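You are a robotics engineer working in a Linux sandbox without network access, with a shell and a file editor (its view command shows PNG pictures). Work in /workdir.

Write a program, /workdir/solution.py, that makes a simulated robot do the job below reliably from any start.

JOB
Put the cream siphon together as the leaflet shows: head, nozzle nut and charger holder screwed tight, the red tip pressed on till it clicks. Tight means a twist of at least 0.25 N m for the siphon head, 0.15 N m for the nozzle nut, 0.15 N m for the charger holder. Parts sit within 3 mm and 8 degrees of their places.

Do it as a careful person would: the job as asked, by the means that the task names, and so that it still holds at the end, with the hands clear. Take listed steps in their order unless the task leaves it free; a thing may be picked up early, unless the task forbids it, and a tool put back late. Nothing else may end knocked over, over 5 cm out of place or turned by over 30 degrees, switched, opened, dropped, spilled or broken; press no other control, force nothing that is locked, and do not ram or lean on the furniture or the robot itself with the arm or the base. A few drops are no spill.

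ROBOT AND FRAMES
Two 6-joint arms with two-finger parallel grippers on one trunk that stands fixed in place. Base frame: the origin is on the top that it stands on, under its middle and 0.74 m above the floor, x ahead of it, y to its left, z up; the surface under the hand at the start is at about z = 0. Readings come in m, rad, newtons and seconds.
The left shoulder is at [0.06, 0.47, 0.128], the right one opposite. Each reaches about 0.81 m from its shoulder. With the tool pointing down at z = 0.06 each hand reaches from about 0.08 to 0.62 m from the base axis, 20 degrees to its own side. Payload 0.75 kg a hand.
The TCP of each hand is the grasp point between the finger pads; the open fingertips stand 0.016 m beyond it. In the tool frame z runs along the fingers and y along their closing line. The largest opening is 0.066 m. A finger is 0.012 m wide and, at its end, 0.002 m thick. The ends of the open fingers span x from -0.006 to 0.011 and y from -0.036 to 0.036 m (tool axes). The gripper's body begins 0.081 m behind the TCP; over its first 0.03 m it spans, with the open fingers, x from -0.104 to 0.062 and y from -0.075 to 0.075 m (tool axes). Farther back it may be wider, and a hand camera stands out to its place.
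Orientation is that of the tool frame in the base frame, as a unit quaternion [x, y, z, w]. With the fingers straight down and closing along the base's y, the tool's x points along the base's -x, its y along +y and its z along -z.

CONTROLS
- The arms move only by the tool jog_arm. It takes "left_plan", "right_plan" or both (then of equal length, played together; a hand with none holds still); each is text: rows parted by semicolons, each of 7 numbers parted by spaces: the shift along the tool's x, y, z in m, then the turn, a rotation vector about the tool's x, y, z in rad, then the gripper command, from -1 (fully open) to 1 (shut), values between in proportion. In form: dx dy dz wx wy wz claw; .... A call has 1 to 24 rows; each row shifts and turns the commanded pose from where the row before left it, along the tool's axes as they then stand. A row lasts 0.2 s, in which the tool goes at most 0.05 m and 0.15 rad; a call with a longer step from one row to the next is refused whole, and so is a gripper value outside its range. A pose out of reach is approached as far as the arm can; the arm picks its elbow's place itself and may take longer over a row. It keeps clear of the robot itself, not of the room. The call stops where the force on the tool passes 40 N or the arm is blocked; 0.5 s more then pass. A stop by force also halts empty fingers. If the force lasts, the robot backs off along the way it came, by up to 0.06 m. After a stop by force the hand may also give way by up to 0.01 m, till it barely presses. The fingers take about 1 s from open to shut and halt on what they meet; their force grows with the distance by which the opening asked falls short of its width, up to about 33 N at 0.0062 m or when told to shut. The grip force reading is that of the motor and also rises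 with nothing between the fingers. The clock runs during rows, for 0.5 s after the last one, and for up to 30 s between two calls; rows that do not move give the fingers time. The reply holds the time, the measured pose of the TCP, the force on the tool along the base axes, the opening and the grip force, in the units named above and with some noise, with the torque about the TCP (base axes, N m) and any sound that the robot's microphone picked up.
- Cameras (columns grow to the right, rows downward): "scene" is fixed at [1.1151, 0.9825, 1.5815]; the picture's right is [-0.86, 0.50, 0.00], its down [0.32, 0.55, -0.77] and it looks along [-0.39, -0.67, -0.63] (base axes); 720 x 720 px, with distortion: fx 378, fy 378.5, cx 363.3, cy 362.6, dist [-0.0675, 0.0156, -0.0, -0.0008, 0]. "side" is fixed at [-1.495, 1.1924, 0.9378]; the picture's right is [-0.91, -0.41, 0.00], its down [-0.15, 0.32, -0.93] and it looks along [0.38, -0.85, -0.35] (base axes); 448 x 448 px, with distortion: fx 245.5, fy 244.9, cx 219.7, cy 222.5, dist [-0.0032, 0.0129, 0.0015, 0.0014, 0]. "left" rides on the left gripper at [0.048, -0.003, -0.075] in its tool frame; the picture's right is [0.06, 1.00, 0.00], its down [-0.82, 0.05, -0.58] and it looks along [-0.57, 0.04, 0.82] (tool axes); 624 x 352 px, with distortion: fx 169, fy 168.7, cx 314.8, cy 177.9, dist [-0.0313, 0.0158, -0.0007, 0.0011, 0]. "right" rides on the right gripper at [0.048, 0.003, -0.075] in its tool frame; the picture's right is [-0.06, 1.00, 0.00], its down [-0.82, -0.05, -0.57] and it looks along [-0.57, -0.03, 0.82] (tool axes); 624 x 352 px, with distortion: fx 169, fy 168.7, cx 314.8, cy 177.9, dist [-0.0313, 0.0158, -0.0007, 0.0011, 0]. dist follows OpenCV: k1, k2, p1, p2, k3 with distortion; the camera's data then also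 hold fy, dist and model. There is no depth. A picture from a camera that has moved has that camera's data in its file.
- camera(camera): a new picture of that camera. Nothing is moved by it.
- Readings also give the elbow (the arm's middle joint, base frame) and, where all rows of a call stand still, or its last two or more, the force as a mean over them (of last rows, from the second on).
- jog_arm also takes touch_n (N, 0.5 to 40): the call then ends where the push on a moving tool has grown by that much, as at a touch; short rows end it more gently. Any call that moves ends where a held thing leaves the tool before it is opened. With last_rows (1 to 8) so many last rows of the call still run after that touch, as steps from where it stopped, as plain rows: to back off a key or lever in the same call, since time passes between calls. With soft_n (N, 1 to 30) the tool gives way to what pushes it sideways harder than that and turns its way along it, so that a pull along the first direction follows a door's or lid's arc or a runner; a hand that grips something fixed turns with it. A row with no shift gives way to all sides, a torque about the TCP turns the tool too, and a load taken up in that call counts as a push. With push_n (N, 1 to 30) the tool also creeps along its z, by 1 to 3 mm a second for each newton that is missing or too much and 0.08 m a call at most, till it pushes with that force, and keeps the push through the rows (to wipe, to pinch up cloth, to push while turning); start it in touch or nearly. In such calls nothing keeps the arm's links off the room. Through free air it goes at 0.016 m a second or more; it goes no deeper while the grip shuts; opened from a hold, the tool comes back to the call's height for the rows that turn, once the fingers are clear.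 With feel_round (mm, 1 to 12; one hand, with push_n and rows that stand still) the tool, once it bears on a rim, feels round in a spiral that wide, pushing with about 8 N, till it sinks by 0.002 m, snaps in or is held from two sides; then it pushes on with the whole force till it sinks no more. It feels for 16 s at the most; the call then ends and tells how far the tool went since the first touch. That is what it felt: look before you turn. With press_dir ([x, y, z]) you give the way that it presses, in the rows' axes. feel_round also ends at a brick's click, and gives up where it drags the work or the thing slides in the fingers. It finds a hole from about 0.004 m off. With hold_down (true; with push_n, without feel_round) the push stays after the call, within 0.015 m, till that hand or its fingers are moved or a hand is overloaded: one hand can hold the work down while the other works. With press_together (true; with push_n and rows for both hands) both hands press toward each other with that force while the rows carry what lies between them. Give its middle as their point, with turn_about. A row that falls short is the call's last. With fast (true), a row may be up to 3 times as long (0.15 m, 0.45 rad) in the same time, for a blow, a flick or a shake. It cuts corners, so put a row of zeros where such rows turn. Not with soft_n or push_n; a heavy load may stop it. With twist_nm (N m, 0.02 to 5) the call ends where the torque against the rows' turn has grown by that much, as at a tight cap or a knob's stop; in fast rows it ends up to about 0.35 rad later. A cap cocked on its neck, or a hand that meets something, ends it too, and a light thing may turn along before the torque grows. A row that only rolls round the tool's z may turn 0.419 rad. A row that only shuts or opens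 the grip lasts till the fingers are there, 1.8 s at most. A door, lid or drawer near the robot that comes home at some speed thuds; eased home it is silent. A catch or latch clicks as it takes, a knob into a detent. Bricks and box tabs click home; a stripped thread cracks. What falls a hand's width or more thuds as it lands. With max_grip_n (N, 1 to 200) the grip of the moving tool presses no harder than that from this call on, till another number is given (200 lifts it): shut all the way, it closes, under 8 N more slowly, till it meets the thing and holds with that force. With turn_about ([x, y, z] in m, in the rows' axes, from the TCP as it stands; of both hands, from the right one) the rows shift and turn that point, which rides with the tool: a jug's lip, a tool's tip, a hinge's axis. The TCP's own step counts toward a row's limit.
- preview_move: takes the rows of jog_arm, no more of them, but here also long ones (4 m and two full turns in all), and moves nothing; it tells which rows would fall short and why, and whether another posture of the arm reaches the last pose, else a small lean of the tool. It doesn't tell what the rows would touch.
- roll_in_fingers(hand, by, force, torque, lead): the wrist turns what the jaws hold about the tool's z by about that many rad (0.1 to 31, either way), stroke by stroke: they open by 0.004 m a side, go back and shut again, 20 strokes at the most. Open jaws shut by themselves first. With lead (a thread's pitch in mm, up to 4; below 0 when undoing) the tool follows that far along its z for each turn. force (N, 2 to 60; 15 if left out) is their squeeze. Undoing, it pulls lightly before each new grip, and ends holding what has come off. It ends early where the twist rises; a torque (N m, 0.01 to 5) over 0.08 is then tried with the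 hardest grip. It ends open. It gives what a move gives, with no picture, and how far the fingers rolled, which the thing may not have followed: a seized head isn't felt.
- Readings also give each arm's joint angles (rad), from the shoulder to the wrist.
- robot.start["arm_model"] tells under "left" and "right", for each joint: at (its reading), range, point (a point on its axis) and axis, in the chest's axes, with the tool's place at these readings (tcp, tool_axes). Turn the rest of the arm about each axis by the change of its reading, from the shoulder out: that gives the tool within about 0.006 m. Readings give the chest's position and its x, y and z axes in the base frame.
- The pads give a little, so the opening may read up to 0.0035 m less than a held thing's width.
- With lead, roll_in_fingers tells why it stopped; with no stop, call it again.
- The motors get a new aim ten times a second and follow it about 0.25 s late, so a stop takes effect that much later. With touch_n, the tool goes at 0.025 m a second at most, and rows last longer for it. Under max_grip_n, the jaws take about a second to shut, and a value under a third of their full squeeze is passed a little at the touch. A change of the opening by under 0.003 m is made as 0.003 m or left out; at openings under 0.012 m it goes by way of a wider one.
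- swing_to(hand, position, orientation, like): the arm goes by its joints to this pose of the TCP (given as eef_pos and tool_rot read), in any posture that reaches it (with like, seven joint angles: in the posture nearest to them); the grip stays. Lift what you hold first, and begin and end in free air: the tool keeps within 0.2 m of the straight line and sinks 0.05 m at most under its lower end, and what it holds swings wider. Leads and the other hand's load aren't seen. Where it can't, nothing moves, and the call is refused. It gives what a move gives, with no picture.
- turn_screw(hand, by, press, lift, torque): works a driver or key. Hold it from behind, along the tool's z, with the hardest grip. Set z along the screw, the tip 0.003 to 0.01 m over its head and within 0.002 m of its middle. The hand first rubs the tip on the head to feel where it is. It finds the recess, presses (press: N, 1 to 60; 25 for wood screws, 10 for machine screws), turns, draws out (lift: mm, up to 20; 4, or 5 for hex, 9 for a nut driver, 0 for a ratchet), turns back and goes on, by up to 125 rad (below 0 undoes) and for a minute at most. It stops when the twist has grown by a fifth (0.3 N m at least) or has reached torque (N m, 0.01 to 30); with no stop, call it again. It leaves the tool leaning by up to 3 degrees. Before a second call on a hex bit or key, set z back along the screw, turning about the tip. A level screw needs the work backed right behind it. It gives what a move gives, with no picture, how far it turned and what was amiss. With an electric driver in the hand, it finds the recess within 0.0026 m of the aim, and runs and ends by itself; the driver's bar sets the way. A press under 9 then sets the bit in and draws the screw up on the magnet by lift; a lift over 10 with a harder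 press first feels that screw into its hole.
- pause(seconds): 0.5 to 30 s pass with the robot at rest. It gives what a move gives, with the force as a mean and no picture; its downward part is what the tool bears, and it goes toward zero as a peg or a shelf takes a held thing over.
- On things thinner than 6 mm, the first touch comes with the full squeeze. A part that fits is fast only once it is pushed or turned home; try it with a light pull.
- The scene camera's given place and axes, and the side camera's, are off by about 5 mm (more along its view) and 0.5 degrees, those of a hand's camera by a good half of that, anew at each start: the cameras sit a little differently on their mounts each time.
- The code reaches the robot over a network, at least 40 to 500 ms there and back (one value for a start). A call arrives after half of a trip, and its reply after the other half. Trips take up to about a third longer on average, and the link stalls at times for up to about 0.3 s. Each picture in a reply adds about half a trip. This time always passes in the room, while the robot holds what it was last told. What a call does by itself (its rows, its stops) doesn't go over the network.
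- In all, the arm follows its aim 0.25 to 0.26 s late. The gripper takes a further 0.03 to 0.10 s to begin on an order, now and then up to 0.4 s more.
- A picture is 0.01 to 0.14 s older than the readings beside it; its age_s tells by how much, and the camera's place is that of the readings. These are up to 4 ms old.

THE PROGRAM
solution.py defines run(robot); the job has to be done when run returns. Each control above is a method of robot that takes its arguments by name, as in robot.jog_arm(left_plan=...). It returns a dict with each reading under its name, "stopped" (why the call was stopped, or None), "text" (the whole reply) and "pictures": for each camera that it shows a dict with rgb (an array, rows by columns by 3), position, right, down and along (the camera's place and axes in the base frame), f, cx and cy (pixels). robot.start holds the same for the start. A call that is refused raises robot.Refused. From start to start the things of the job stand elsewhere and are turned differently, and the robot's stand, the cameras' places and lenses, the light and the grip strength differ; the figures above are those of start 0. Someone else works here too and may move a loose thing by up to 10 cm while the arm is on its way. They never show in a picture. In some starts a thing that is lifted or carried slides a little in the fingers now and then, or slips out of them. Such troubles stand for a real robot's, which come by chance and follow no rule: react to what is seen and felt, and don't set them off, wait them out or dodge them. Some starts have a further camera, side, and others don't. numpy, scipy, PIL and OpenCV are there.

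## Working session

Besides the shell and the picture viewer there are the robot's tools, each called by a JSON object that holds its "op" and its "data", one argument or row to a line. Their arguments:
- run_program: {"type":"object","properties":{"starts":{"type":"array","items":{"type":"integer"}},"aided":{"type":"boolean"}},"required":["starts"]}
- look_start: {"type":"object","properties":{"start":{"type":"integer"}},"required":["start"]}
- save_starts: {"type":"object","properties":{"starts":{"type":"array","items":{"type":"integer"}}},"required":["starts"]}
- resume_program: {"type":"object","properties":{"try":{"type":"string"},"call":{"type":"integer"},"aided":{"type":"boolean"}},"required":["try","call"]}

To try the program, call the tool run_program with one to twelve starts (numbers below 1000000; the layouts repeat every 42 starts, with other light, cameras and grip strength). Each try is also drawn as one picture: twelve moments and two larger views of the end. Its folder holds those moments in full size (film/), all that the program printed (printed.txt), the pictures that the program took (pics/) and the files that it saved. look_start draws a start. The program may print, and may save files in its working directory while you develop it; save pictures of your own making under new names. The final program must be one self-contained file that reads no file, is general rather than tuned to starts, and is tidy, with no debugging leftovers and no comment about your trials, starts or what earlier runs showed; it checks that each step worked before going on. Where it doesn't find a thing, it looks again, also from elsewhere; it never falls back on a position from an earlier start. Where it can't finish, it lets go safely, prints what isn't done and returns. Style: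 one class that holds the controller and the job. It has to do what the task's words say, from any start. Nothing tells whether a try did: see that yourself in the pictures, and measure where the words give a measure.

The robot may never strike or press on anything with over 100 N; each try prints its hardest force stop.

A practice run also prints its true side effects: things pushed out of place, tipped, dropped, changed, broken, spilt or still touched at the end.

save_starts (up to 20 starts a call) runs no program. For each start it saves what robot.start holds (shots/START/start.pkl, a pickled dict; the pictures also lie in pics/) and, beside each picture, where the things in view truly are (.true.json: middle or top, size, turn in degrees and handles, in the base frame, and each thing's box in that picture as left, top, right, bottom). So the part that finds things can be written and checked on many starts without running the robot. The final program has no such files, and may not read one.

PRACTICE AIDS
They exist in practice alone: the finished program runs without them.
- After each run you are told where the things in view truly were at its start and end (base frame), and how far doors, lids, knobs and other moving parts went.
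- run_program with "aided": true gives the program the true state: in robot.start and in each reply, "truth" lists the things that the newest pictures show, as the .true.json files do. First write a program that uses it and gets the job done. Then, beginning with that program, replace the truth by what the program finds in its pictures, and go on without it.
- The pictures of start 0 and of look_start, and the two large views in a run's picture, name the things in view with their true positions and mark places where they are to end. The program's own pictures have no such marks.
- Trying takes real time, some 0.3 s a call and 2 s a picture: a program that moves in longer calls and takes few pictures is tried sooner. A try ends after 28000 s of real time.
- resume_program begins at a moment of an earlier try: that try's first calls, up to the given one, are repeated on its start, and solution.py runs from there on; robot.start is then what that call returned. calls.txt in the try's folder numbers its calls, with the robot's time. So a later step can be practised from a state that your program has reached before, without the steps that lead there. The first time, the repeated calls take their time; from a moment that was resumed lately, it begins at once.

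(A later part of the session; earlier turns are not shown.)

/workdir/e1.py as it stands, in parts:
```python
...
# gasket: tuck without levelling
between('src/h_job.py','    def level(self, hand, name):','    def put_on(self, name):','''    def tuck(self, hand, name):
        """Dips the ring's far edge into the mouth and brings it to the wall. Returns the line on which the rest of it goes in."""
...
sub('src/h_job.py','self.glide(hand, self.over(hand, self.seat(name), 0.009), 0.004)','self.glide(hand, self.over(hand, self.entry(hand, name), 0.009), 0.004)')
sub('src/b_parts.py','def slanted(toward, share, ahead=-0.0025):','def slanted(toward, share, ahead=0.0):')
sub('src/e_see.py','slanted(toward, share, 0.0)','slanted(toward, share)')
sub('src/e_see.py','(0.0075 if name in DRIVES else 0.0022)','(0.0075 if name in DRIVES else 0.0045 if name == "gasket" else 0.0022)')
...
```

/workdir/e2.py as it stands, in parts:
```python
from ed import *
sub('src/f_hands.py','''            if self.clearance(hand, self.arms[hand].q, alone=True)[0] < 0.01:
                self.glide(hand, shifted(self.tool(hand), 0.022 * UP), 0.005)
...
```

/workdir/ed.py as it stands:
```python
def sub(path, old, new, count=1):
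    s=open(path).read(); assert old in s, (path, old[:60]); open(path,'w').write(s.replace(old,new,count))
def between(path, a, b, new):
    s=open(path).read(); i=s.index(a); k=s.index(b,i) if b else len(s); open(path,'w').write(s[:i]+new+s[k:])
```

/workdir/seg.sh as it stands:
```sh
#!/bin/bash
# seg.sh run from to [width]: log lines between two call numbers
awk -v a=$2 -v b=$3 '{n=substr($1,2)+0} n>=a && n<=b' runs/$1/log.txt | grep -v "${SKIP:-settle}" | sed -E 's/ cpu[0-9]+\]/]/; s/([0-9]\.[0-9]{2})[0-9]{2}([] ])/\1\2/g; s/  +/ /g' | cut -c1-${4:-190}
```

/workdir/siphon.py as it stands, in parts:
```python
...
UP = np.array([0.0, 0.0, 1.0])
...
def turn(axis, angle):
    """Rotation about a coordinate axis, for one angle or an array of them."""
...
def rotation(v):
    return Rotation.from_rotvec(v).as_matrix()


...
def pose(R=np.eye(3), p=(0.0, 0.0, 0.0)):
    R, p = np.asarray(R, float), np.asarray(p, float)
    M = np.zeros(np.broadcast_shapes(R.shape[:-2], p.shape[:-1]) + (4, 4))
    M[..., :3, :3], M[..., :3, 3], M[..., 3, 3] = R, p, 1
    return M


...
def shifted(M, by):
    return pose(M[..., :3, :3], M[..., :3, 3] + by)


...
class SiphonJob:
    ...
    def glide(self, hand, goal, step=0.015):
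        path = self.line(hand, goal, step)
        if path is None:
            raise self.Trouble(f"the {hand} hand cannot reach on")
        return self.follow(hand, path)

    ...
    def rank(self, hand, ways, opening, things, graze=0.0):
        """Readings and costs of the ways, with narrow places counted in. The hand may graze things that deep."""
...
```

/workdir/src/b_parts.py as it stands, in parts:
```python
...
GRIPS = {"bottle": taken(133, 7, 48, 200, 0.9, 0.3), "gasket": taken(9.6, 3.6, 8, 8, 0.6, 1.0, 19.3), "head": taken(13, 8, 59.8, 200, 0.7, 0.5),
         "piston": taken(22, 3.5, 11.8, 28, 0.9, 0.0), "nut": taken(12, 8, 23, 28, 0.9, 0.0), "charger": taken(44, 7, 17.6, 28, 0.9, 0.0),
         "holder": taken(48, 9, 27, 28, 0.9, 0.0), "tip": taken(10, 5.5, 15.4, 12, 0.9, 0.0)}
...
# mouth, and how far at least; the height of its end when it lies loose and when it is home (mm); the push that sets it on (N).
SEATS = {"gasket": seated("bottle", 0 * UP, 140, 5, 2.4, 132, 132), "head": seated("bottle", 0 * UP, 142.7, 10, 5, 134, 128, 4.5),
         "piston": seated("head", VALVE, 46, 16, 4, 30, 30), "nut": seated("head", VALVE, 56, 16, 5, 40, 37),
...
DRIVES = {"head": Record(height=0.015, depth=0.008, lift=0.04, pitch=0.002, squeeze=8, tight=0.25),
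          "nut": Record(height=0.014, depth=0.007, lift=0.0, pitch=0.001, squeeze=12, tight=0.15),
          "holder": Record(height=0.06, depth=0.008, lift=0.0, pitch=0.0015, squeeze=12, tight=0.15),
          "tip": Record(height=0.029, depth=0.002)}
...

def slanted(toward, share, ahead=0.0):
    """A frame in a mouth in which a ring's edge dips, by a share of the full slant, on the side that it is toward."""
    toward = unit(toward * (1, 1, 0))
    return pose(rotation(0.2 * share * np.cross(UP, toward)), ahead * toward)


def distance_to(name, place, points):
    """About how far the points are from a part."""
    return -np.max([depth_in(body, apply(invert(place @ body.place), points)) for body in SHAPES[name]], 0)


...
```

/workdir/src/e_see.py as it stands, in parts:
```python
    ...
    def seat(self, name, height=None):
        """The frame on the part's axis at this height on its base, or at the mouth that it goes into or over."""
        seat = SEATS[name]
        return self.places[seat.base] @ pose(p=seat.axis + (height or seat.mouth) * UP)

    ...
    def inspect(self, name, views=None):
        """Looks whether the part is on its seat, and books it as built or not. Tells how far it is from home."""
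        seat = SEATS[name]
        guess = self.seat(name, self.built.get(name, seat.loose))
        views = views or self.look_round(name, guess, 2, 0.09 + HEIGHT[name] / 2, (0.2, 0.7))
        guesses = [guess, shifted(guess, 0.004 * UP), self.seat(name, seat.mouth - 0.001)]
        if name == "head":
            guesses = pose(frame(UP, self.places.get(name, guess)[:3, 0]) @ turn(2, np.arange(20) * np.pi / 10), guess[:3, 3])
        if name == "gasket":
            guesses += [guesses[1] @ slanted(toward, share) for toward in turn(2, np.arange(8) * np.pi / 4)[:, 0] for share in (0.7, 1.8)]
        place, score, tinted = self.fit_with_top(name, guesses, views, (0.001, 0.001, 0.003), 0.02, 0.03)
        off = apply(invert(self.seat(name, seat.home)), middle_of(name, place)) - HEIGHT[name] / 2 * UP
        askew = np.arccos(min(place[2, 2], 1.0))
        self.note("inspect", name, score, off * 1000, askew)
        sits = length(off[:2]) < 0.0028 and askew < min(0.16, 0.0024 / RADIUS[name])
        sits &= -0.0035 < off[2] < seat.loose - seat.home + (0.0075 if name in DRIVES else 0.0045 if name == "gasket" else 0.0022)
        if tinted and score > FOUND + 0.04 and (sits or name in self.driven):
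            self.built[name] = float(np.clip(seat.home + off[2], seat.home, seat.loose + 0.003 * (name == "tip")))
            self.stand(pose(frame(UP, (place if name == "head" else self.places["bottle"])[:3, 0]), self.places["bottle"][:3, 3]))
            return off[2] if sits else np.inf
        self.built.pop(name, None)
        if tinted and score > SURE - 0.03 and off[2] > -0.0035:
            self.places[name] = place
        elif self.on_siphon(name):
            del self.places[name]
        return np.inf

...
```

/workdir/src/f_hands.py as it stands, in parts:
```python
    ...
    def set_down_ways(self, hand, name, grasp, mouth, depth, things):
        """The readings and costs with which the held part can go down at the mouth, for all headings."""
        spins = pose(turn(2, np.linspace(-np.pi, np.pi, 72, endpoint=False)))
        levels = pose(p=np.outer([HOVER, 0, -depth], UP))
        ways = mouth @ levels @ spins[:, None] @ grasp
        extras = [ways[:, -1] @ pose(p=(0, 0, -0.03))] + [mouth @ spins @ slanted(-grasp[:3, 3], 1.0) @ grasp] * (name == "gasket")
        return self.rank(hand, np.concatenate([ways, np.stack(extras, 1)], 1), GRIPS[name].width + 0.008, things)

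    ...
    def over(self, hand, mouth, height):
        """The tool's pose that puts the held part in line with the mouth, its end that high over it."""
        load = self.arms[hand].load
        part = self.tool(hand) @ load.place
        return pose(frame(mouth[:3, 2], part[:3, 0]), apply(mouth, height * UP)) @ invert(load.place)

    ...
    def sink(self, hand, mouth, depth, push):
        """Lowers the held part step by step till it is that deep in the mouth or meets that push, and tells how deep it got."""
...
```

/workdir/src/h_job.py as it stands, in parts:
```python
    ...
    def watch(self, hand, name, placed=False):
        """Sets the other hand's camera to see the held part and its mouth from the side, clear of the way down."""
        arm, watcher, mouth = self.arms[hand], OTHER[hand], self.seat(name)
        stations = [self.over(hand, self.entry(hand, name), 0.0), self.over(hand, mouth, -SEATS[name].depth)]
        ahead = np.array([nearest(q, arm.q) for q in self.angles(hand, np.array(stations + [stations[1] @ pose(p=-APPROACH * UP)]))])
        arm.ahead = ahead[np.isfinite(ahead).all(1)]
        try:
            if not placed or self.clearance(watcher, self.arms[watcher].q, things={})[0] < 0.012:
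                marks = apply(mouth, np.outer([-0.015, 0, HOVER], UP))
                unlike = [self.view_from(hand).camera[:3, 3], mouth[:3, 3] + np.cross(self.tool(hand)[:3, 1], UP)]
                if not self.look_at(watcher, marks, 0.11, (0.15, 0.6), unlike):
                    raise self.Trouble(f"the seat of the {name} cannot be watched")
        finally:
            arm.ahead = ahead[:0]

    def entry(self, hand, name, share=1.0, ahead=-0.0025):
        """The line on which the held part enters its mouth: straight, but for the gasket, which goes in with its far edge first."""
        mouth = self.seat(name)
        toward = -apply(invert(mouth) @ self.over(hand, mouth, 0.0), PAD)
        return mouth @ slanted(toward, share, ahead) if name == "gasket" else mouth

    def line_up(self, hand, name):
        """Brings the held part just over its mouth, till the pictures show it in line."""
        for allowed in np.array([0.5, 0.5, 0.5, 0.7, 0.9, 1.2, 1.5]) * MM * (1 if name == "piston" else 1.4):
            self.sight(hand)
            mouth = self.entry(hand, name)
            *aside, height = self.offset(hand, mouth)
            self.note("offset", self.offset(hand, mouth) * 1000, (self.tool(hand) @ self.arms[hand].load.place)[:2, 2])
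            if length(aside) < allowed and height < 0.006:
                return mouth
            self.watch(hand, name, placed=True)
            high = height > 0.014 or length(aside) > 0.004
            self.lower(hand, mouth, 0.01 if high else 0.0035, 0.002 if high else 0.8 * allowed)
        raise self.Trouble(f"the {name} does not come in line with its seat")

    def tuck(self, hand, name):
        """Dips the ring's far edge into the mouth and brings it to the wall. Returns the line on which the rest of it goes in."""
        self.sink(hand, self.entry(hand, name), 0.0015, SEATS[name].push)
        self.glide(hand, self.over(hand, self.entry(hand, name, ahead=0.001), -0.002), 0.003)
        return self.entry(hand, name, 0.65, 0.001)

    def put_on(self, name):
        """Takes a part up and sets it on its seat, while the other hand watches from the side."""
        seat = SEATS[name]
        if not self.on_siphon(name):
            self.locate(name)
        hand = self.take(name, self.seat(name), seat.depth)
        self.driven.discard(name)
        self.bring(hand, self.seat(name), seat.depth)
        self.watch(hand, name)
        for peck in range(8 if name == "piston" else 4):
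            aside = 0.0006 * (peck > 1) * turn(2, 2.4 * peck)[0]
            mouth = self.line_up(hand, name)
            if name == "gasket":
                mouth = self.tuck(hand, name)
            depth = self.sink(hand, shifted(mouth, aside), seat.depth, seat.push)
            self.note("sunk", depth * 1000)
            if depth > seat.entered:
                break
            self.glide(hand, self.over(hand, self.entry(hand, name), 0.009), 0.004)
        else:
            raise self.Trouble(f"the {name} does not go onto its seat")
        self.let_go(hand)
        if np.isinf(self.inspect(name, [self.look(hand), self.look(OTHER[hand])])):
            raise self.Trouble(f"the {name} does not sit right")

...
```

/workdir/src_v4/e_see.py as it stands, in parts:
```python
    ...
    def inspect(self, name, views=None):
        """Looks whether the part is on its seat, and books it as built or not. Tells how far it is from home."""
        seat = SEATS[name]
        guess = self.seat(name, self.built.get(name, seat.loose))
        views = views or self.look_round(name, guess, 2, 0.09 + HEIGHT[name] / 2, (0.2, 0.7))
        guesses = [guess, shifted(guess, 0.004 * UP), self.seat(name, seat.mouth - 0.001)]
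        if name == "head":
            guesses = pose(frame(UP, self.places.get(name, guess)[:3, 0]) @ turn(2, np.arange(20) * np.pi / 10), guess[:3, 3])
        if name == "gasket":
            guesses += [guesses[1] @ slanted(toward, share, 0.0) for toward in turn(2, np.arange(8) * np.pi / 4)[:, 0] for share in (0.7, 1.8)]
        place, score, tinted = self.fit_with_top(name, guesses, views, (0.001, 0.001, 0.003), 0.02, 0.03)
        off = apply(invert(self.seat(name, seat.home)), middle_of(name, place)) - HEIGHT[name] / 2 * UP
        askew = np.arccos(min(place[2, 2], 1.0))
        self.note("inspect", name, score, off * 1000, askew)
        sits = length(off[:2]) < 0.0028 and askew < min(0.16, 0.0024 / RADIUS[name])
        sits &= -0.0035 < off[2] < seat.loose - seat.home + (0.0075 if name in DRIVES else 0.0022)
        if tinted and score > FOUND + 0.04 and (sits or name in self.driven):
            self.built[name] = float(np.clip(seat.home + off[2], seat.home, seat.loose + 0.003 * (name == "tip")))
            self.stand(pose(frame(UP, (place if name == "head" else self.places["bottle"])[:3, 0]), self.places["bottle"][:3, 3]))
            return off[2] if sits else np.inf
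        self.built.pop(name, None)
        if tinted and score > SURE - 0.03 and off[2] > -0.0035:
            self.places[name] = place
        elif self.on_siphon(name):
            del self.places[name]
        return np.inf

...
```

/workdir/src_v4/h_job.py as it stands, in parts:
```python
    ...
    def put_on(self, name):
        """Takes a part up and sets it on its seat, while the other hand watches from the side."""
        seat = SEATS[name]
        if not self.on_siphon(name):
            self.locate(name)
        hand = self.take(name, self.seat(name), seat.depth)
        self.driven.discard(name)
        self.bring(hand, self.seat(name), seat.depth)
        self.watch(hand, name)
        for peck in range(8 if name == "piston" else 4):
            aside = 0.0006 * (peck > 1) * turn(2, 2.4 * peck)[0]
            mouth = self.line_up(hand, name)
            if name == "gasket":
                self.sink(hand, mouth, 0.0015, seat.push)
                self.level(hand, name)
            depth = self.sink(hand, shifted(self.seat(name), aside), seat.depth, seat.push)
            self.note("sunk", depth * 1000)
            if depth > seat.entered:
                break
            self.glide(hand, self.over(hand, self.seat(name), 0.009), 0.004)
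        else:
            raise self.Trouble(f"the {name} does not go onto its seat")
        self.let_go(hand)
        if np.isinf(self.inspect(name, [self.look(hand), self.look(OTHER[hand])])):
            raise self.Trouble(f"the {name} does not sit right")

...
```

```bash
cd /workdir && for s in 11 13 16 21; do echo == $s; awk '/CHECKPOINT on_head/{f=1} /DONE head/{f=0} f' runs/028_start$s/log.txt | grep "stroke\|wrench\|inspect\|truth\|STOP" | sed -E 's/ cpu[0-9]+\]/]/; s/  +/ /g' | cut -c1-150 | head -22; done
```

```text
== 11
[290 590s] stroke 2.534 left 3.5 0.05056 -0.04 [-0. -0.02]
[303 616s] STOPPED jog_arm stopped in row 15 (right hand): the torque grew by the amount asked; the commanded pose is now the measured one
[303 616s] stroke 1.777 left 2.474 -0.05275 0.1 [-0. -0.02 0.05]
[314 631s] wrench 2.36 [0.04 0.08 0.03 0.07 0.08 0.05 0.07 0.07 0.07 0.06] -0.04 0.0582 0.0582
[332 657s] wrench 1.044 [0.06 0.04 0.06 0.05 0.04 0.05 0.05 0.07 0.11 0.09] -0.02 0.0588 0.0588
[350 682s] wrench 1.374 [0.06 0.01 0.07 0.05 0.05 0.09 0.1 0.07 0.11 0.07] 0 0.0594 0.0594
[370 711s] wrench 1.381 [0.09 0.06 0.04 0.03 0.06 0.12 0.17 0.08 0.11 0.06] -0.04 0.0588 0.0588
[389 738s] wrench 1.55 [0.07 0.06 0.08 0.05 0.11 0.07 0.04 0.11 0.07 0.11] -0.08 0.0585 0.0585
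[407 764s] wrench 2.122 [0.07 0.08 0.08 0.06 0.06 0.15 0.06 0.07 0.11 0.08] -0.04 0.0591 0.0591
[417 780s] STOPPED jog_arm stopped in row 3 (right hand): the torque grew by the amount asked; the commanded pose is now the measured one
[417 780s] stroke -0.487 left 1.189 -0.04279 0.13 [-0. -0.02 0.05]
[428 795s] wrench 0.084 [0.13 0.17 0.14 0.21 0.15 0.23 0.25 0.23 0.24 0.27] -0.16 0.0582 0.0582
[447 823s] wrench 1.407 [0.11 0.07 0.03 0.08 0.05 0.11 0.07 0.1 0.05 0.09] -0.02 0.0588 0.0588
[468 853s] wrench 1.349 [0.05 0.02 0.05 0.07 0.13 0.13 0.15 0.13 0.12 0.15] -0.05 0.0591 0.0591
[486 878s] wrench 1.861 [0.09 0.14 0.13 0.13 0.12 0.12 0.05 0.11 0.13 0.13] -0.06 0.0588 0.0585
[505 906s] wrench 0.538 [0.02 0.08 0.08 0.05 0.11 0.12 0.21 0.24 0.22 0.24] -0.22 0.0591 0.0591
[523 931s] wrench 1.117 [0.06 0.05 0.08 0.09 0.17 0.19 0.22 0.25 0.24 0.18] -0.11 0.0588 0.0588
[533 951s] STOPPED jog_arm stopped in row 15 (right hand): the torque grew by the amount asked; the commanded pose is now the measured one
[533 951s] stroke 0.578 left 0 -0.1126 0.13 [-0. -0.02 0.05]
[535 954s] wrench 0.578 [0.48] -0.41 0.0582 0.0582
[551 988s] inspect head 0.5665 [ 0.1014 -0.0112 -0.2658] 0.009276
[551 988s] truth ('head', [0.211, -0.074, 0.161], -131.0, 0, [0.138, 0.184]) ('bottle', [0.204, -0.082, 0.08], 80.0, 0, [0.01, 0.15])
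== 13
[633 1069s] STOPPED jog_arm stopped in row 21 (right hand): the torque grew by the amount asked; the commanded pose is now the measured one
[633 1069s] stroke 2.536 left 3.702 -0.02155 -0.03 [ 0.01 -0.02]
[645 1086s] STOPPED jog_arm stopped in row 8 (right hand): the torque grew by the amount asked; the commanded pose is now the measured one
[645 1086s] stroke -0.941 left 3.656 -0.05336 0.02 [ 0.01 -0.02]
[657 1104s] STOPPED jog_arm stopped in row 10 (right hand): the torque grew by the amount asked; the commanded pose is now the measured one
[657 1104s] stroke -0.312 left 3.411 -0.07409 0.01 [ 0.01 -0.02]
[668 1114s] wrench 0.262 [0.05 0.08 0.13 0.16 0.13 0.18 0.13 0.12 0.16 0.15] -0.08 0.0591 0.0591
[686 1133s] wrench 1.34 [0.05 0.08 0.1 0.11 0.09 0.18 0.14 0.16 0.15 0.18] -0.1 0.0583 0.0583
[705 1153s] wrench 1.45 [0.1 0.05 0.11 0.11 0.09 0.07 0.16 0.15 0.13 0.16] -0.03 0.0591 0.0591
[723 1172s] wrench 1.361 [0.07 0.08 0.07 0.09 0.16 0.09 0.15 0.22 0.18 0.18] -0.06 0.0587 0.0587
[741 1190s] wrench 1.831 [0.09 0.06 0.09 0.06 0.08 0.12 0.16 0.14 0.17 0.21] -0.11 0.0591 0.0591
[761 1212s] wrench 0.543 [0.07 0.08 0.07 0.08 0.07 0.09 0.12 0.14 0.17 0.19] -0.08 0.0589 0.0589
[771 1224s] STOPPED jog_arm stopped in row 4 (right hand): the torque grew by the amount asked; the commanded pose is now the measured one
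[771 1224s] stroke -2 left 2.104 -0.04994 0.07 [ 0.01 -0.02]
[782 1235s] wrench -1.422 [0.06 0.04 0.11 0.14 0.12 0.17 0.15 0.12 0.16 0.13] -0.11 0.0583 0.0583
[802 1256s] wrench 1.33 [0.05 0.07 0.06 0.06 0.07 0.06 0.11 0.13 0.14 0.16] -0.1 0.0595 0.0595
[820 1275s] wrench 1.627 [0.04 0.08 0.08 0.08 0.06 0.11 0.11 0.14 0.15 0.16] -0.08 0.0587 0.0585
[839 1295s] wrench 2.21 [0.08 0.09 0.1 0.05 0.04 0.1 0.14 0.14 0.14 0.16] -0.08 0.0587 0.0585
[858 1315s] wrench 0.935 [0.05 0.07 0.03 0.07 0.06 0.07 0.12 0.1 0.17 0.13] -0.09 0.0587 0.0587
[877 1335s] wrench 1.358 [0.08 0.07 0.05 0.08 0.1 0.12 0.16 0.14 0.17 0.15] -0.05 0.0591 0.0591
[889 1350s] STOPPED jog_arm stopped in row 3 (right hand): the torque grew by the amount asked; the commanded pose is now the measured one
[889 1350s] stroke -2.142 left 0.8255 -0.08188 0.11 [ 0.01 -0.02]
== 16
[477 786s] stroke 2.536 left 4.113 0.0116 -0.04 [0.03 0.02]
[488 806s] stroke 2.525 left 2.484 0.1359 -0.04 [0.03 0.02 0.01]
[498 819s] STOPPED jog_arm stopped in row 3 (right hand): the torque grew by the amount asked; the commanded pose is now the measured one
[498 819s] stroke -1.326 left 2.311 -0.05002 0 [0.03 0.02 0.01 0.14]
[509 830s] wrench -0.754 [0.04 0.09 0.11 0.1 0.09 0.11 0.12 0.12 0.12 0.08] -0.12 0.0582 0.0582
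[527 850s] wrench 1.063 [0.04 0.04 0.06 0.04 0.03 0.09 0.11 0.11 0.17 0.11] -0.08 0.0592 0.0592
[545 868s] wrench 1.395 [0.03 0.06 0.03 0.04 0.05 0.12 0.1 0.14 0.13 0.12] -0.06 0.0595 0.0595
[567 891s] wrench 1.421 [0.08 0.06 0.05 0.02 0.05 0.11 0.11 0.08 0.14 0.16] -0.01 0.0589 0.0589
[586 912s] wrench 1.607 [0.01 0.06 0.06 0.04 0.11 0.09 0.11 0.13 0.11 0.15] -0.01 0.0589 0.0589
[604 931s] wrench 2.133 [0.05 0.05 0.07 0.01 0.13 0.13 0.12 0.14 0.1 0.16] -0.05 0.0586 0.0586
[615 944s] STOPPED jog_arm stopped in row 4 (right hand): the torque grew by the amount asked; the commanded pose is now the measured one
[615 944s] stroke -0.365 left 0.9938 -0.07614 0.01 [0.03 0.02 0.01 0.14]
[626 955s] wrench 0.213 [0.07 0.1 0.13 0.09 0.1 0.09 0.09 0.08 0.11 0.11] -0.11 0.0582 0.0582
[644 974s] wrench 1.386 [0.08 0.09 0.03 0.03 0.09 0.06 0.1 0.08 0.1 0.06] -0.04 0.0595 0.0595
[665 996s] wrench 1.386 [0.13 0.12 0.06 0.1 0.07 0.14 0.09 0.12 0.09 0.08] -0.09 0.0582 0.0582
[685 1017s] wrench 1.908 [0.11 0.1 0.07 0.08 0.08 0.09 0.07 0.12 0.1 0.15] -0.1 0.0592 0.0592
[703 1037s] wrench 0.607 [0.13 0.07 0.06 0.13 0.07 0.06 0.08 0.09 0.08 0.16] -0.07 0.0589 0.0589
[721 1056s] wrench 1.223 [0.11 0.12 0.09 0.12 0.09 0.06 0.1 0.11 0.06 0.1 ] -0.07 0.0589 0.0589
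[731 1071s] STOPPED jog_arm stopped in row 10 (right hand): the torque grew by the amount asked; the commanded pose is now the measured one
[731 1071s] stroke -0.403 left 0 -0.219 0.17 [0.03 0.02 0.01 0.14]
[734 1074s] wrench -0.342 [0.4 0.53] -0.42 0.0592 0.0595
[747 1100s] inspect head 0.5584 [-0.2153 0.395 -0.9037] 0.007166
== 21
[194 318s] stroke 2.536 left 4.365 0.09279 0 [-0.01 0.02]
[204 334s] stroke 2.538 left 3.164 0.08211 -0.09 [-0.01 0.02 0.09]
[215 354s] STOPPED jog_arm stopped in row 16 (left hand): the torque grew by the amount asked; the commanded pose is now the measured one
[215 354s] stroke 0.812 left 2.09 -0.05561 0.01 [-0.01 0.02 0.09 0.08]
[226 365s] wrench 1.388 [ 0.03 -0.03 -0. -0.01 -0.02 0.01 0.01 0.06 0.07 0.09] -0.07 0.0583 0.0583
[246 385s] wrench 1.396 [0.02 0.01 0.01 0.03 0.04 0.13 0.05 0.11 0.04 0.05] -0.05 0.0592 0.0592
[265 404s] wrench 1.391 [ 0.03 -0.01 0.02 0.02 0.06 0.1 0.09 0.07 0.07 0.05] -0.06 0.0583 0.0583
[284 423s] wrench 1.923 [ 0.02 0.03 -0.01 0.04 0.13 0.16 0.05 0.06 0.13 0.05] -0.06 0.0587 0.0585
[304 444s] wrench 0.658 [ 0.02 -0. 0.04 0.06 0.03 0.07 0.08 0.07 0.08 0.07] -0.05 0.0588 0.0588
[322 462s] wrench 1.243 [ 0.02 -0.01 0.04 0.07 0.08 0.04 0.05 0.01 0.1 0.09] -0.07 0.0587 0.0587
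[334 480s] STOPPED jog_arm stopped in row 15 (left hand): the torque grew by the amount asked; the commanded pose is now the measured one
[334 480s] stroke 0.705 left 0 -0.1936 0.04 [-0.01 0.02 0.09 0.08]
[340 486s] wrench 0.951 [0.19 0.28 0.32 0.4 0.5 ] -0.46 0.0589 0.0585
[355 520s] inspect head 0.5401 [-0.3682 0.4243 -0.1096] 0.01067
[355 520s] truth ('head', [0.23, 0.079, 0.161], -117.0, 0, [0.138, 0.184]) ('bottle', [0.225, 0.069, 0.08], 37.0, 0, [0.01, 0.15])
```

```bash
cd /workdir && cat > e3.py <<'EOF'
from ed import *
between('src/h_job.py','    def tuck(self, hand, name):','    def put_on(self, name):','')
between('src/h_job.py','    def entry(self, hand, name','    def line_up(','')
sub('src/h_job.py','self.over(hand, self.entry(hand, name), 0.0)','self.over(hand, mouth, 0.0)')
sub('src/h_job.py','mouth = self.entry(hand, name)','mouth = self.seat(name)')
sub('src/h_job.py','''            mouth = self.line_up(hand, name)
            if name == "gasket":
                mouth = self.tuck(hand, name)
            depth = self.sink(hand, shifted(mouth, aside), seat.depth, seat.push)''','''            depth = self.sink(hand, shifted(self.line_up(hand, name), aside), seat.depth, seat.push)''')
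sub('src/h_job.py','self.glide(hand, self.over(hand, self.entry(hand, name), 0.009), 0.004)','self.glide(hand, self.over(hand, self.seat(name), 0.009), 0.004)')
between('src/b_parts.py','def slanted(','def distance_to(','')
sub('src/e_see.py','[guesses[1] @ slanted(toward, share) for toward in turn(2, np.arange(8) * np.pi / 4)[:, 0] for share in (0.7, 1.8)]','[guesses[1] @ pose(rotation(slant * axis)) for axis in turn(2, np.arange(8) * np.pi / 4)[:, 0] for slant in (0.14, 0.36)]')
sub('src/e_see.py','(0.0075 if name in DRIVES else 0.0045 if name == "gasket" else 0.0022)','(0.0075 if name in DRIVES else 0.0022)')
sub('src/f_hands.py','''        extras = [ways[:, -1] @ pose(p=(0, 0, -0.03))] + [mouth @ spins @ slanted(-grasp[:3, 3], 1.0) @ grasp] * (name == "gasket")
        return self.rank(hand, np.concatenate([ways, np.stack(extras, 1)], 1), GRIPS[name].width + 0.008, things)''','''        return self.rank(hand, np.concatenate([ways, ways[:, -1:] @ pose(p=-0.03 * UP)], 1), GRIPS[name].width + 0.008, things)''')
sub('src/b_parts.py','140, 5, 2.4, 132, 132','140, 5, 1.9, 132, 132')
EOF
python e3.py && ./build.sh; ./seg.sh 028_start16 790 870; cat t31.py; python - <<'EOF'
import pickle
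C=pickle.load(open('/workdir/runs/028_start16/calls.pkl','rb'))
for c in C:
    if 846<=c[0]<=852: print(c[0],c[1],{k:(v if not isinstance(v,str) else len(v.split(';'))) for k,v in c[2].items()},c[3].get('stopped'),c[3].get('left_ft_force'),c[3].get('left_eef_pos'),c[3].get('right_eef_pos'))
EOF
```

```text
[790 1164s] sink [ -0.31 -0.36 -16.55] 0 4.5 2.8
[790 1164s] sunk 16.56
[794 1167s] fit piston 0.73 [-0.02 0.54 -0.43] top 0.65 [0.13 0.204 0.03] eye [-3.11 2.89 -3.02] tint 0.80 
[794 1167s] inspect piston 0.73 [-0.28 -0.22 -0.46] 0.008915
[794 1167s] truth ('piston', [0.278, -0.152, 0.181], 112.0, 0, [0.168, 0.194]) ('bottle', [0.283, -0.137, 0.08], 131.0, 0, [0.01, 0.15])
[798 1177s] crossed True 0.03948
[799 1180s] DONE piston ('bottle', [0.283, -0.137, 0.08], 131.0, 0, [0.01, 0.15]) ('piston', [0.278, -0.152, 0.181], 112.0, 0, [0.168, 0.194])
[799 1180s] CHECKPOINT before_nut 799
[804 1194s] match nut [ 0.21 -0.05 0. ] [(0.61, 0.0), (0.41, -0.0), (0.44, 1.0), (0.36, 0.2)]
[804 1194s] grasp nut left cost 2.432 tilt 0.95 [1.03 0.71 1.2 0.62 1.26 1.45] 0.039
[808 1205s] refit nut 0.56 [-1.18 -0.73 0.15]
[810 1206s] refit nut 0.51 [-0.18 -0.22 0.021 ]
[813 1210s] width nut 0.0218
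[814 1212s] bring 0.85 [ 1.14 0.53 1.04 0.54 0.72 -0.65]
[820 1222s] fit nut 0.60 [0.99 0.85 0.70] top 0.57 [ 1.40 -1.76 -1.143 ] eye [ 1.54 -2.03 -0.86] tint 1 
[820 1222s] offset [-4.66 -3.65 38.046 ] [0.00 0.00]
[822 1227s] lowered 10 [ 0.20 0.12 10.53]
[824 1227s] fit nut 0.57 [-0.02 -0.764 -0.45] top 0.61 [ 0.04 -0.70 -0.36] eye [ 1.66 -2.57 -1.73] tint 1 
[824 1227s] offset [ 0.07 -0.03 9.41] [-0.00 -0.00]
[826 1230s] lowered 3.5 [-0.00 0.21 4.63]
[828 1230s] fit nut 0.56 [-0.02 -0.295 -0.46] top 0.61 [0.029 0.30 0.18] eye [ 1.39 -2.52 -0.97] tint 1 
[828 1230s] offset [0.07 0.36 3.20] [-0.00 -0.00]
[829 1232s] sink [ 0.471 -0.70 0.38] 0 10.62 1.8
[830 1233s] sink [ 0.85 -0.54 -2.114 ] 0 10.62 1.4
[831 1233s] sink [-0.89 0.50 -6.67] 0 10.62 2.2
[832 1234s] sink [-0.78 1.23 -8.31] 0.53 10.62 2.1
[833 1235s] sink [ 0.50 -0.04 -11.29] 0 10.62 1.9
[834 1236s] sink [ -0.36 -0.01 -15.46] 0 10.62 2.2
[835 1237s] sink [ 0.85 -0.02 -15.44] 1.556 10.62 5.6
[836 1238s] sink [ 0.42 -0.10 -15.38] 3.209 10.62 -0.1
[837 1238s] sink [ 0.56 0.58 -15.26] 5.006 10.62 0.3
[838 1239s] sink [ 1.06 0.009 -15.43] 6.478 10.62 7.2
[839 1240s] sink [ 0.68 -0.31 -15.67] 7.686 10.62 6.4
[840 1241s] sunk 15.67
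[844 1244s] fit nut 0.63 [-0.81 0.22 1.43] top 0.60 [-0.95 0.40 0.42] eye [ 1.20 -1.76 -0.62] tint 1 
[844 1244s] inspect nut 0.63 [0.12 0.06 4.00] 0.01154
[844 1244s] truth ('nut', [0.278, -0.152, 0.195], 79.0, 0, [0.178, 0.212]) ('bottle', [0.282, -0.137, 0.08], 131.0, 0, [0.01, 0.15])
[844 1244s] CHECKPOINT on_nut 844
[845 1248s] hold 1.245 2 [ 1.24 0.56 1.96 0.01 -0.95 0.04]
[849 1254s] crossed True 0.0215
[850 1256s] STOPPED jog_arm stopped in row 10 (left hand): the force on the tool passed its limit at 40 N (the readings are from after the stop); the commanded pose is now the measured one
[850 1256s] TROUBLE the left arm was stopped on its way
[853 1260s] crossed True 0.03711
[859 1276s] refit built 0.12 [-0.12 -0.34 0.02] 0.006601
[864 1289s] match bottle [ 0.28 -0.13 0. ] [(0.16, 1.0)]
[870 1304s] match bottle [ 0.35 -0.09 0. ] [(0.21, 1.0)]
[870 1304s] match bottle [ 0.29 -0.00 0. ] [(0.26, 1.0)]
[870 1304s] match bottle [ 0.37 -0.03 0. ] [(0.21, 1.0)]
[870 1304s] match bottle [ 0.41 -0.11 0. ] [(0.21, 1.0)]
[870 1304s] match bottle [ 0.29 -0.26 0. ] [(0.15, 1.0)]
[870 1304s] match bottle [ 0.33 -0.04 0. ] [(0.22, 1.0)]
[870 1304s] match bottle [ 0.34 -0.14 0. ] [(0.2, 1.0)]
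[870 1304s] match bottle [ 0.24 -0.01 0. ] [(0.2, 1.0)]
"""t31.py run:n:part[:half] ... crops round a part, overlays of all"""
from show import *
import sys
ims=[]
for a in sys.argv[1:]:
    a=a.split(':'); run=a[0].replace('_','_start')
    for n in a[1].split(','):
        v=load_view('runs/%s/views/%04d.pkl'%(run,int(n))); P=dict(v.places); P.update(getattr(v,'held',{}))
        c=middle_of(a[2],P[a[2]]); half=float(a[3]) if len(a)>3 else 0.04
        P={k:p for k,p in P.items() if distance_to(k,p,c)<2*half}
        ims.append(draw(v,P,centre=c,half=half,size=int(os.environ.get('SIZE',320)),text='%s %d %s'%(a[0],v.n,v.hand)))
mont(ims,'v/a.png',cols=int(os.environ.get('COLS',5)),labels=['']*99)
846 jog_arm {'left_plan': 1, 'max_grip_n': 200} None [4.5, -7.7, -0.7] [0.2773, -0.121, 0.2125] [0.2382, -0.4182, 0.2821]
847 swing_to {'hand': 1, 'position': [0.2772841555877953, -0.1209777852864273, 0.21247666401337967], 'orientation': [0.6127981081843035, 0.6425123464858938, -0.3329400615587297, 0.3175016198827949], 'like': [1.1008489390405996, 0.4465870004620047, 0.0, 1.275511842313542, 0.6770544676015283, 0.6317823928113013, -0.813]} None [0.1, 0.2, 1.8] [0.2778, -0.1211, 0.2099] [0.2382, -0.4182, 0.2821]
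848 jog_arm {'left_plan': 9} None [2.3, -3.4, 1.4] [0.3, -0.1097, 0.2174] [0.2382, -0.4182, 0.2821]
849 swing_to {'hand': 1, 'position': [0.2967531834227434, -0.09889864941867402, 0.20998748318744395], 'orientation': [0.43203939697764, 0.6533583217402994, -0.3247289967282241, 0.5301093675419986], 'like': [1.196054830850153, 0.33472899400497313, 0.0, 1.7082652426326104, 0.247171983445709, -0.25, -0.260282850672379]} None [2.8, -7.2, 4.6] [0.2981, -0.102, 0.2] [0.2382, -0.4182, 0.2821]
850 jog_arm {'left_plan': 10} stopped in row 10 (left hand): the force on the tool passed its limit at 40 N (the readings are from after the stop); the commanded pose is now the measured one [-0.3, 2.5, 2.6] [0.2408, -0.0855, 0.1894] [0.2382, -0.4181, 0.2821]
851 swing_to {'hand': 1, 'position': [0.24080997875879961, -0.08557228190257052, 0.18934734212966395], 'orientation': [0.3491759159201531, 0.5414461613042872, -0.48221622068275977, 0.593615827501769], 'like': [1.2567496305034878, 0.4408282788118488, 0.0, 1.945741979153695, 0.0020713092532908483, -0.9864267227828248, 0.108]} None [-0.5, 0.3, 4.8] [0.2409, -0.0855, 0.1893] [0.2382, -0.4181, 0.2821]
852 jog_arm {'left_plan': 6} None [0.3, -1.0, -3.7] [0.3649, -0.0006, 0.1849] [0.2383, -0.4181, 0.2821]
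```

View /workdir/runs/028_start20/film.png

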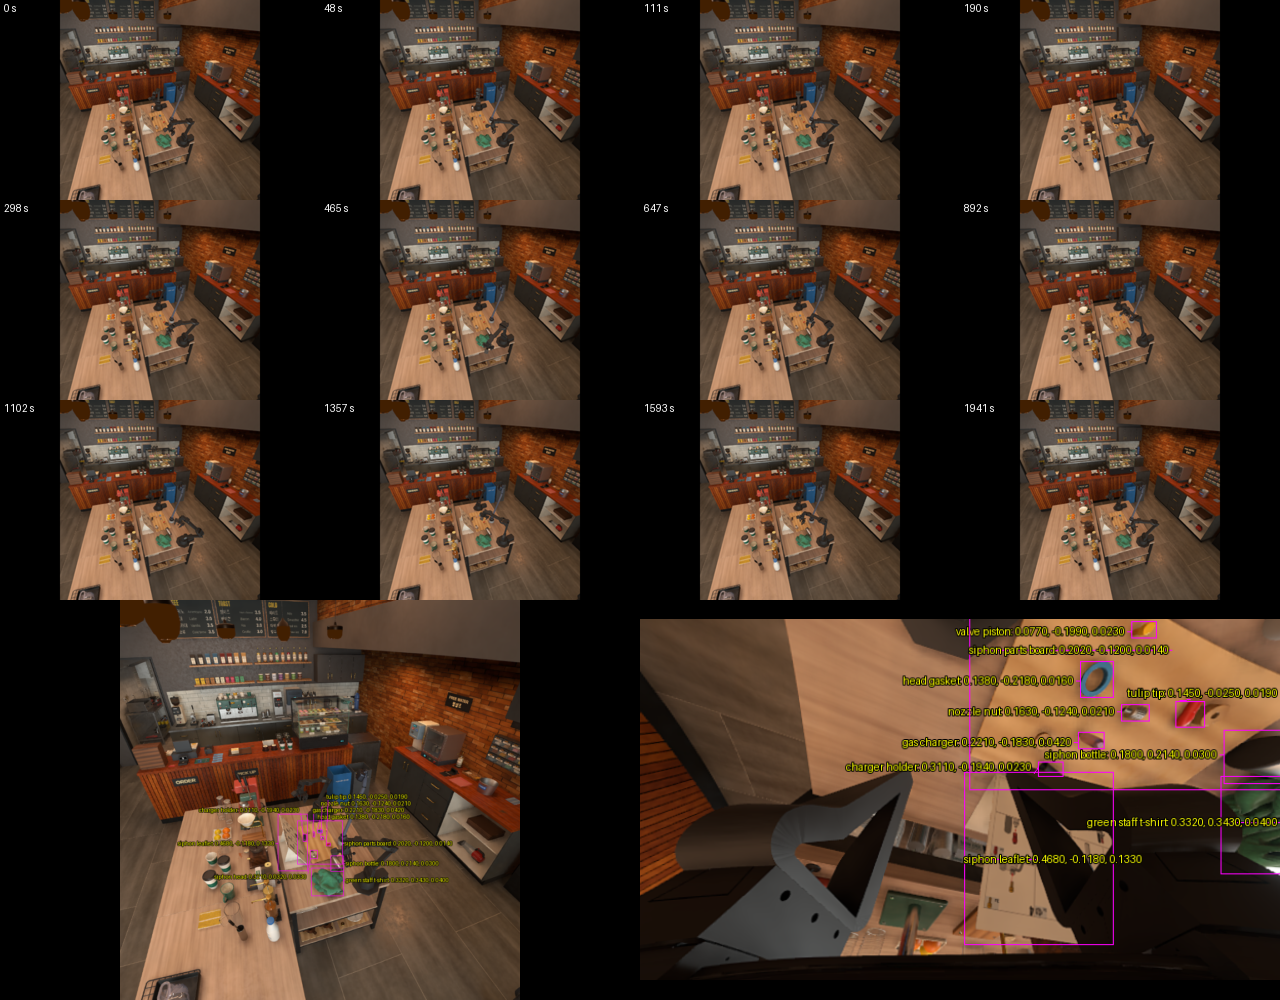

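```bash
cd /workdir && SKIP="match" ./seg.sh 028_start20 47 100 | head -60; python - <<'EOF'
import pickle
C=pickle.load(open('/workdir/runs/028_start20/calls.pkl','rb'))
for c in C:
    if 62<=c[0]<=86: 
        t=[ (t['centre'],t['tilt']) for t in c[3].get('truth',[]) or [] if t['name']=='siphon bottle']
        print(c[0],c[1],{k:(len(v.split(';'))) for k,v in c[2].items() if isinstance(v,str)},c[3].get('right_ft_force'),c[3].get('right_eef_pos'),c[3].get('right_grip_width'),t)
EOF
```

```text
[47 77s] calibrated 465 0.25 [ 26. 23. 116. 47. 101. 71. 21. 106. 56. 130. 52. 52. 9. 86. 159. 137. 99. 67. 27. 112. 165. 125.]
[47 77s] calibrated 635 0.28 [ 34. 41. 146. 67. 125. 88. 34. 142. 74. 156. 84. 73. 19. 104. 198. 160. 121. 93. 62. 149. 211. 172.]
[47 77s] calibrated 623 0.27 [ 34. 43. 147. 67. 126. 87. 36. 137. 72. 164. 91. 74. 19. 103. 196. 165. 124. 101. 61. 148. 213. 170.]
[47 77s] found tip 0.82 [ 0.14 -0.02 0.02] [0.97 0.23 0.06]
[47 77s] found gasket 0.79 [ 0.14 -0.21 0.01] [0.01 0.01 0.99]
[47 77s] found holder 0.87 [ 0.31 -0.19 0.02] [ 0.37 0.92 -0.00]
[47 77s] found bottle 0.74 [ 0.21 -0.414 0.07] [0.00 0.00 1. ]
[47 77s] found head 0.66 [0.32 0.04 0.02] [ 0.01 -0.01 0.99]
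[47 77s] found piston 0.75 [ 0.07 -0.19 0.024 ] [0.01 0.02 0.99]
[47 77s] found charger 0.84 [ 0.22 -0.18 0.04] [ 0.00 -0.00 1. ]
[47 77s] found nut 0.66 [ 0.15 -0.12 0.02] [ 0.00 -0.99 0.01]
[47 77s] gap 0.001012
[47 77s] leaflet 266 [ 0.44 -0.14 0.12] [-0.85 0.12 0.50] [-0.14 -0.98 0. ] [-0.12 0.24] 0.2327
[47 77s] relief 21
[47 77s] CHECKPOINT before_bottle 47
[51 109s] refit built 0.75 [ 0.20 -0.19 -0.57] 9.442e-15
[51 109s] spot (np.float64(2.5101821132629887), np.int64(135), 'left') [0.19 0.075 0.01 ] 1.419 0.09139
[51 109s] grasp bottle right cost 0.80 tilt 0.46 [ 0.56 -0.29 2.12 -0.14 1.75 2.92] 0.064
[55 118s] refit bottle 0.80 [0.29 0.40 0.39]
[56 119s] settle [-0.2 -0.7 -0. ] [-4. 3. 4.]
[57 119s] refit bottle 0.80 [ 0.13 0.26 -0.06]
[58 121s] settle [ 0.2 -0.4 -1.4] [-5. -2. 1.]
[59 122s] settle [-0.2 -0.1 -1. ] [-2. 3. 2.]
[60 124s] width bottle 0.0473
[61 126s] bring 0.36 [ 1.31 0.39 1.24 0.07 1.06 -0.01]
[64 137s] settle [ 0.1 -0.9 1. ] [ 1. -1. -0.]
[64 137s] lowered 8 [-0.07 0.94 6.992 ]
[65 137s] sink [-0.09 1.557 6.91] 2.878 14.61 2.1
[66 138s] sink [-0.13 1.58 6.94] 5.924 14.61 5.1
[67 139s] sink [-0.13 1.78 6.95] 8.941 14.61 9.1
[68 140s] sink [0.11 2.97 6.96] 11.97 14.61 8.9
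[69 141s] sink [0.22 2.50 6.91] 14.88 14.61 13.6
[72 144s] settle [ 0.1 -1.1 0.4] [ 5. 2. -6.]
[77 156s] refit built 0.14 [-2.28 -0.57 -1.24] -3.224e-15
[90 190s] found bottle 0.39 [0.19 0.15 0.083 ] [0.01 0.04 0.999 ]
62 jog_arm {'right_plan': 21} [-2.6, -3.6, -5.6] [0.2033, -0.2607, 0.2364] 0.0469 [([0.183, -0.241, 0.168], 21)]
63 jog_arm {'right_plan': 21} [-2.3, -8.5, -4.2] [0.1906, 0.068, 0.1722] 0.0469 [([0.192, 0.089, 0.098], 15)]
64 jog_arm {'right_plan': 3} [3.2, 8.7, 1.4] [0.1896, 0.0718, 0.1595] 0.0469 [([0.19, 0.095, 0.086], 16)]
65 jog_arm {'right_plan': 1} [1.6, 9.3, 2.1] [0.1895, 0.0714, 0.1594] 0.0469 [([0.19, 0.094, 0.086], 16)]
66 jog_arm {'right_plan': 1} [2.0, 6.3, 5.1] [0.1891, 0.0713, 0.1594] 0.0469 [([0.19, 0.094, 0.086], 16)]
67 jog_arm {'right_plan': 1} [0.3, 3.3, 9.1] [0.1891, 0.0715, 0.1594] 0.0469 [([0.19, 0.095, 0.086], 16)]
68 jog_arm {'right_plan': 1} [-0.2, 4.4, 8.9] [0.1896, 0.0719, 0.1594] 0.0469 [([0.19, 0.095, 0.086], 16)]
69 jog_arm {'right_plan': 1} [2.7, 7.7, 13.6] [0.1895, 0.0713, 0.1593] 0.0469 [([0.19, 0.094, 0.086], 16)]
70 jog_arm {'right_plan': 1} [-1.4, -1.1, -5.7] [0.1895, 0.0708, 0.1595] 0.0469 [([0.19, 0.094, 0.086], 16)]
71 jog_arm {'right_plan': 1} [1.2, 4.5, -0.7] [0.1896, 0.071, 0.1598] 0.0588 [([0.194, 0.211, 0.036], 86)]
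72 jog_arm {'right_plan': 7} [0.8, 0.8, -3.3] [0.1868, 0.0544, 0.195] 0.0588 [([0.18, 0.214, 0.03], 90)]
73 jog_arm {'left_plan': 21} [0.5, -0.3, -3.1] [0.1868, 0.0543, 0.1953] 0.0588 [([0.18, 0.214, 0.03], 90)]
74 camera {'camera': 1} None None None [([0.18, 0.214, 0.03], 90)]
75 jog_arm {'left_plan': 13} [0.2, 1.0, -2.9] [0.1868, 0.0543, 0.1953] 0.0588 [([0.18, 0.214, 0.03], 90)]
76 jog_arm {'left_plan': 12} [0.7, 1.0, -3.8] [0.1868, 0.0543, 0.1953] 0.0588 [([0.18, 0.214, 0.03], 90)]
77 camera {'camera': 1} None None None [([0.18, 0.214, 0.03], 90)]
78 jog_arm {'left_plan': 18} [0.0, 0.8, -3.5] [0.1868, 0.0543, 0.1953] 0.0588 [([0.18, 0.214, 0.03], 90)]
79 camera {'camera': 1} None None None [([0.18, 0.214, 0.03], 90)]
80 jog_arm {'left_plan': 23} [-0.5, 0.2, -3.9] [0.1868, 0.0543, 0.1954] 0.0588 [([0.18, 0.214, 0.03], 90)]
81 camera {'camera': 1} None None None [([0.18, 0.214, 0.03], 90)]
82 jog_arm {'left_plan': 16} [0.3, 1.1, -3.3] [0.1868, 0.0543, 0.1954] 0.0588 [([0.18, 0.214, 0.03], 90)]
83 camera {'camera': 1} None None None [([0.18, 0.214, 0.03], 90)]
84 jog_arm {'left_plan': 17} [0.8, 0.6, -3.6] [0.1868, 0.0543, 0.1954] 0.0588 [([0.18, 0.214, 0.03], 90)]
85 jog_arm {'left_plan': 17} [0.8, 1.5, -3.4] [0.1868, 0.0543, 0.1955] 0.0588 [([0.18, 0.214, 0.03], 90)]
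86 jog_arm {'left_plan': 17} [0.0, 0.8, -3.5] [0.1868, 0.0543, 0.1955] 0.0588 [([0.18, 0.214, 0.03], 90)]
```

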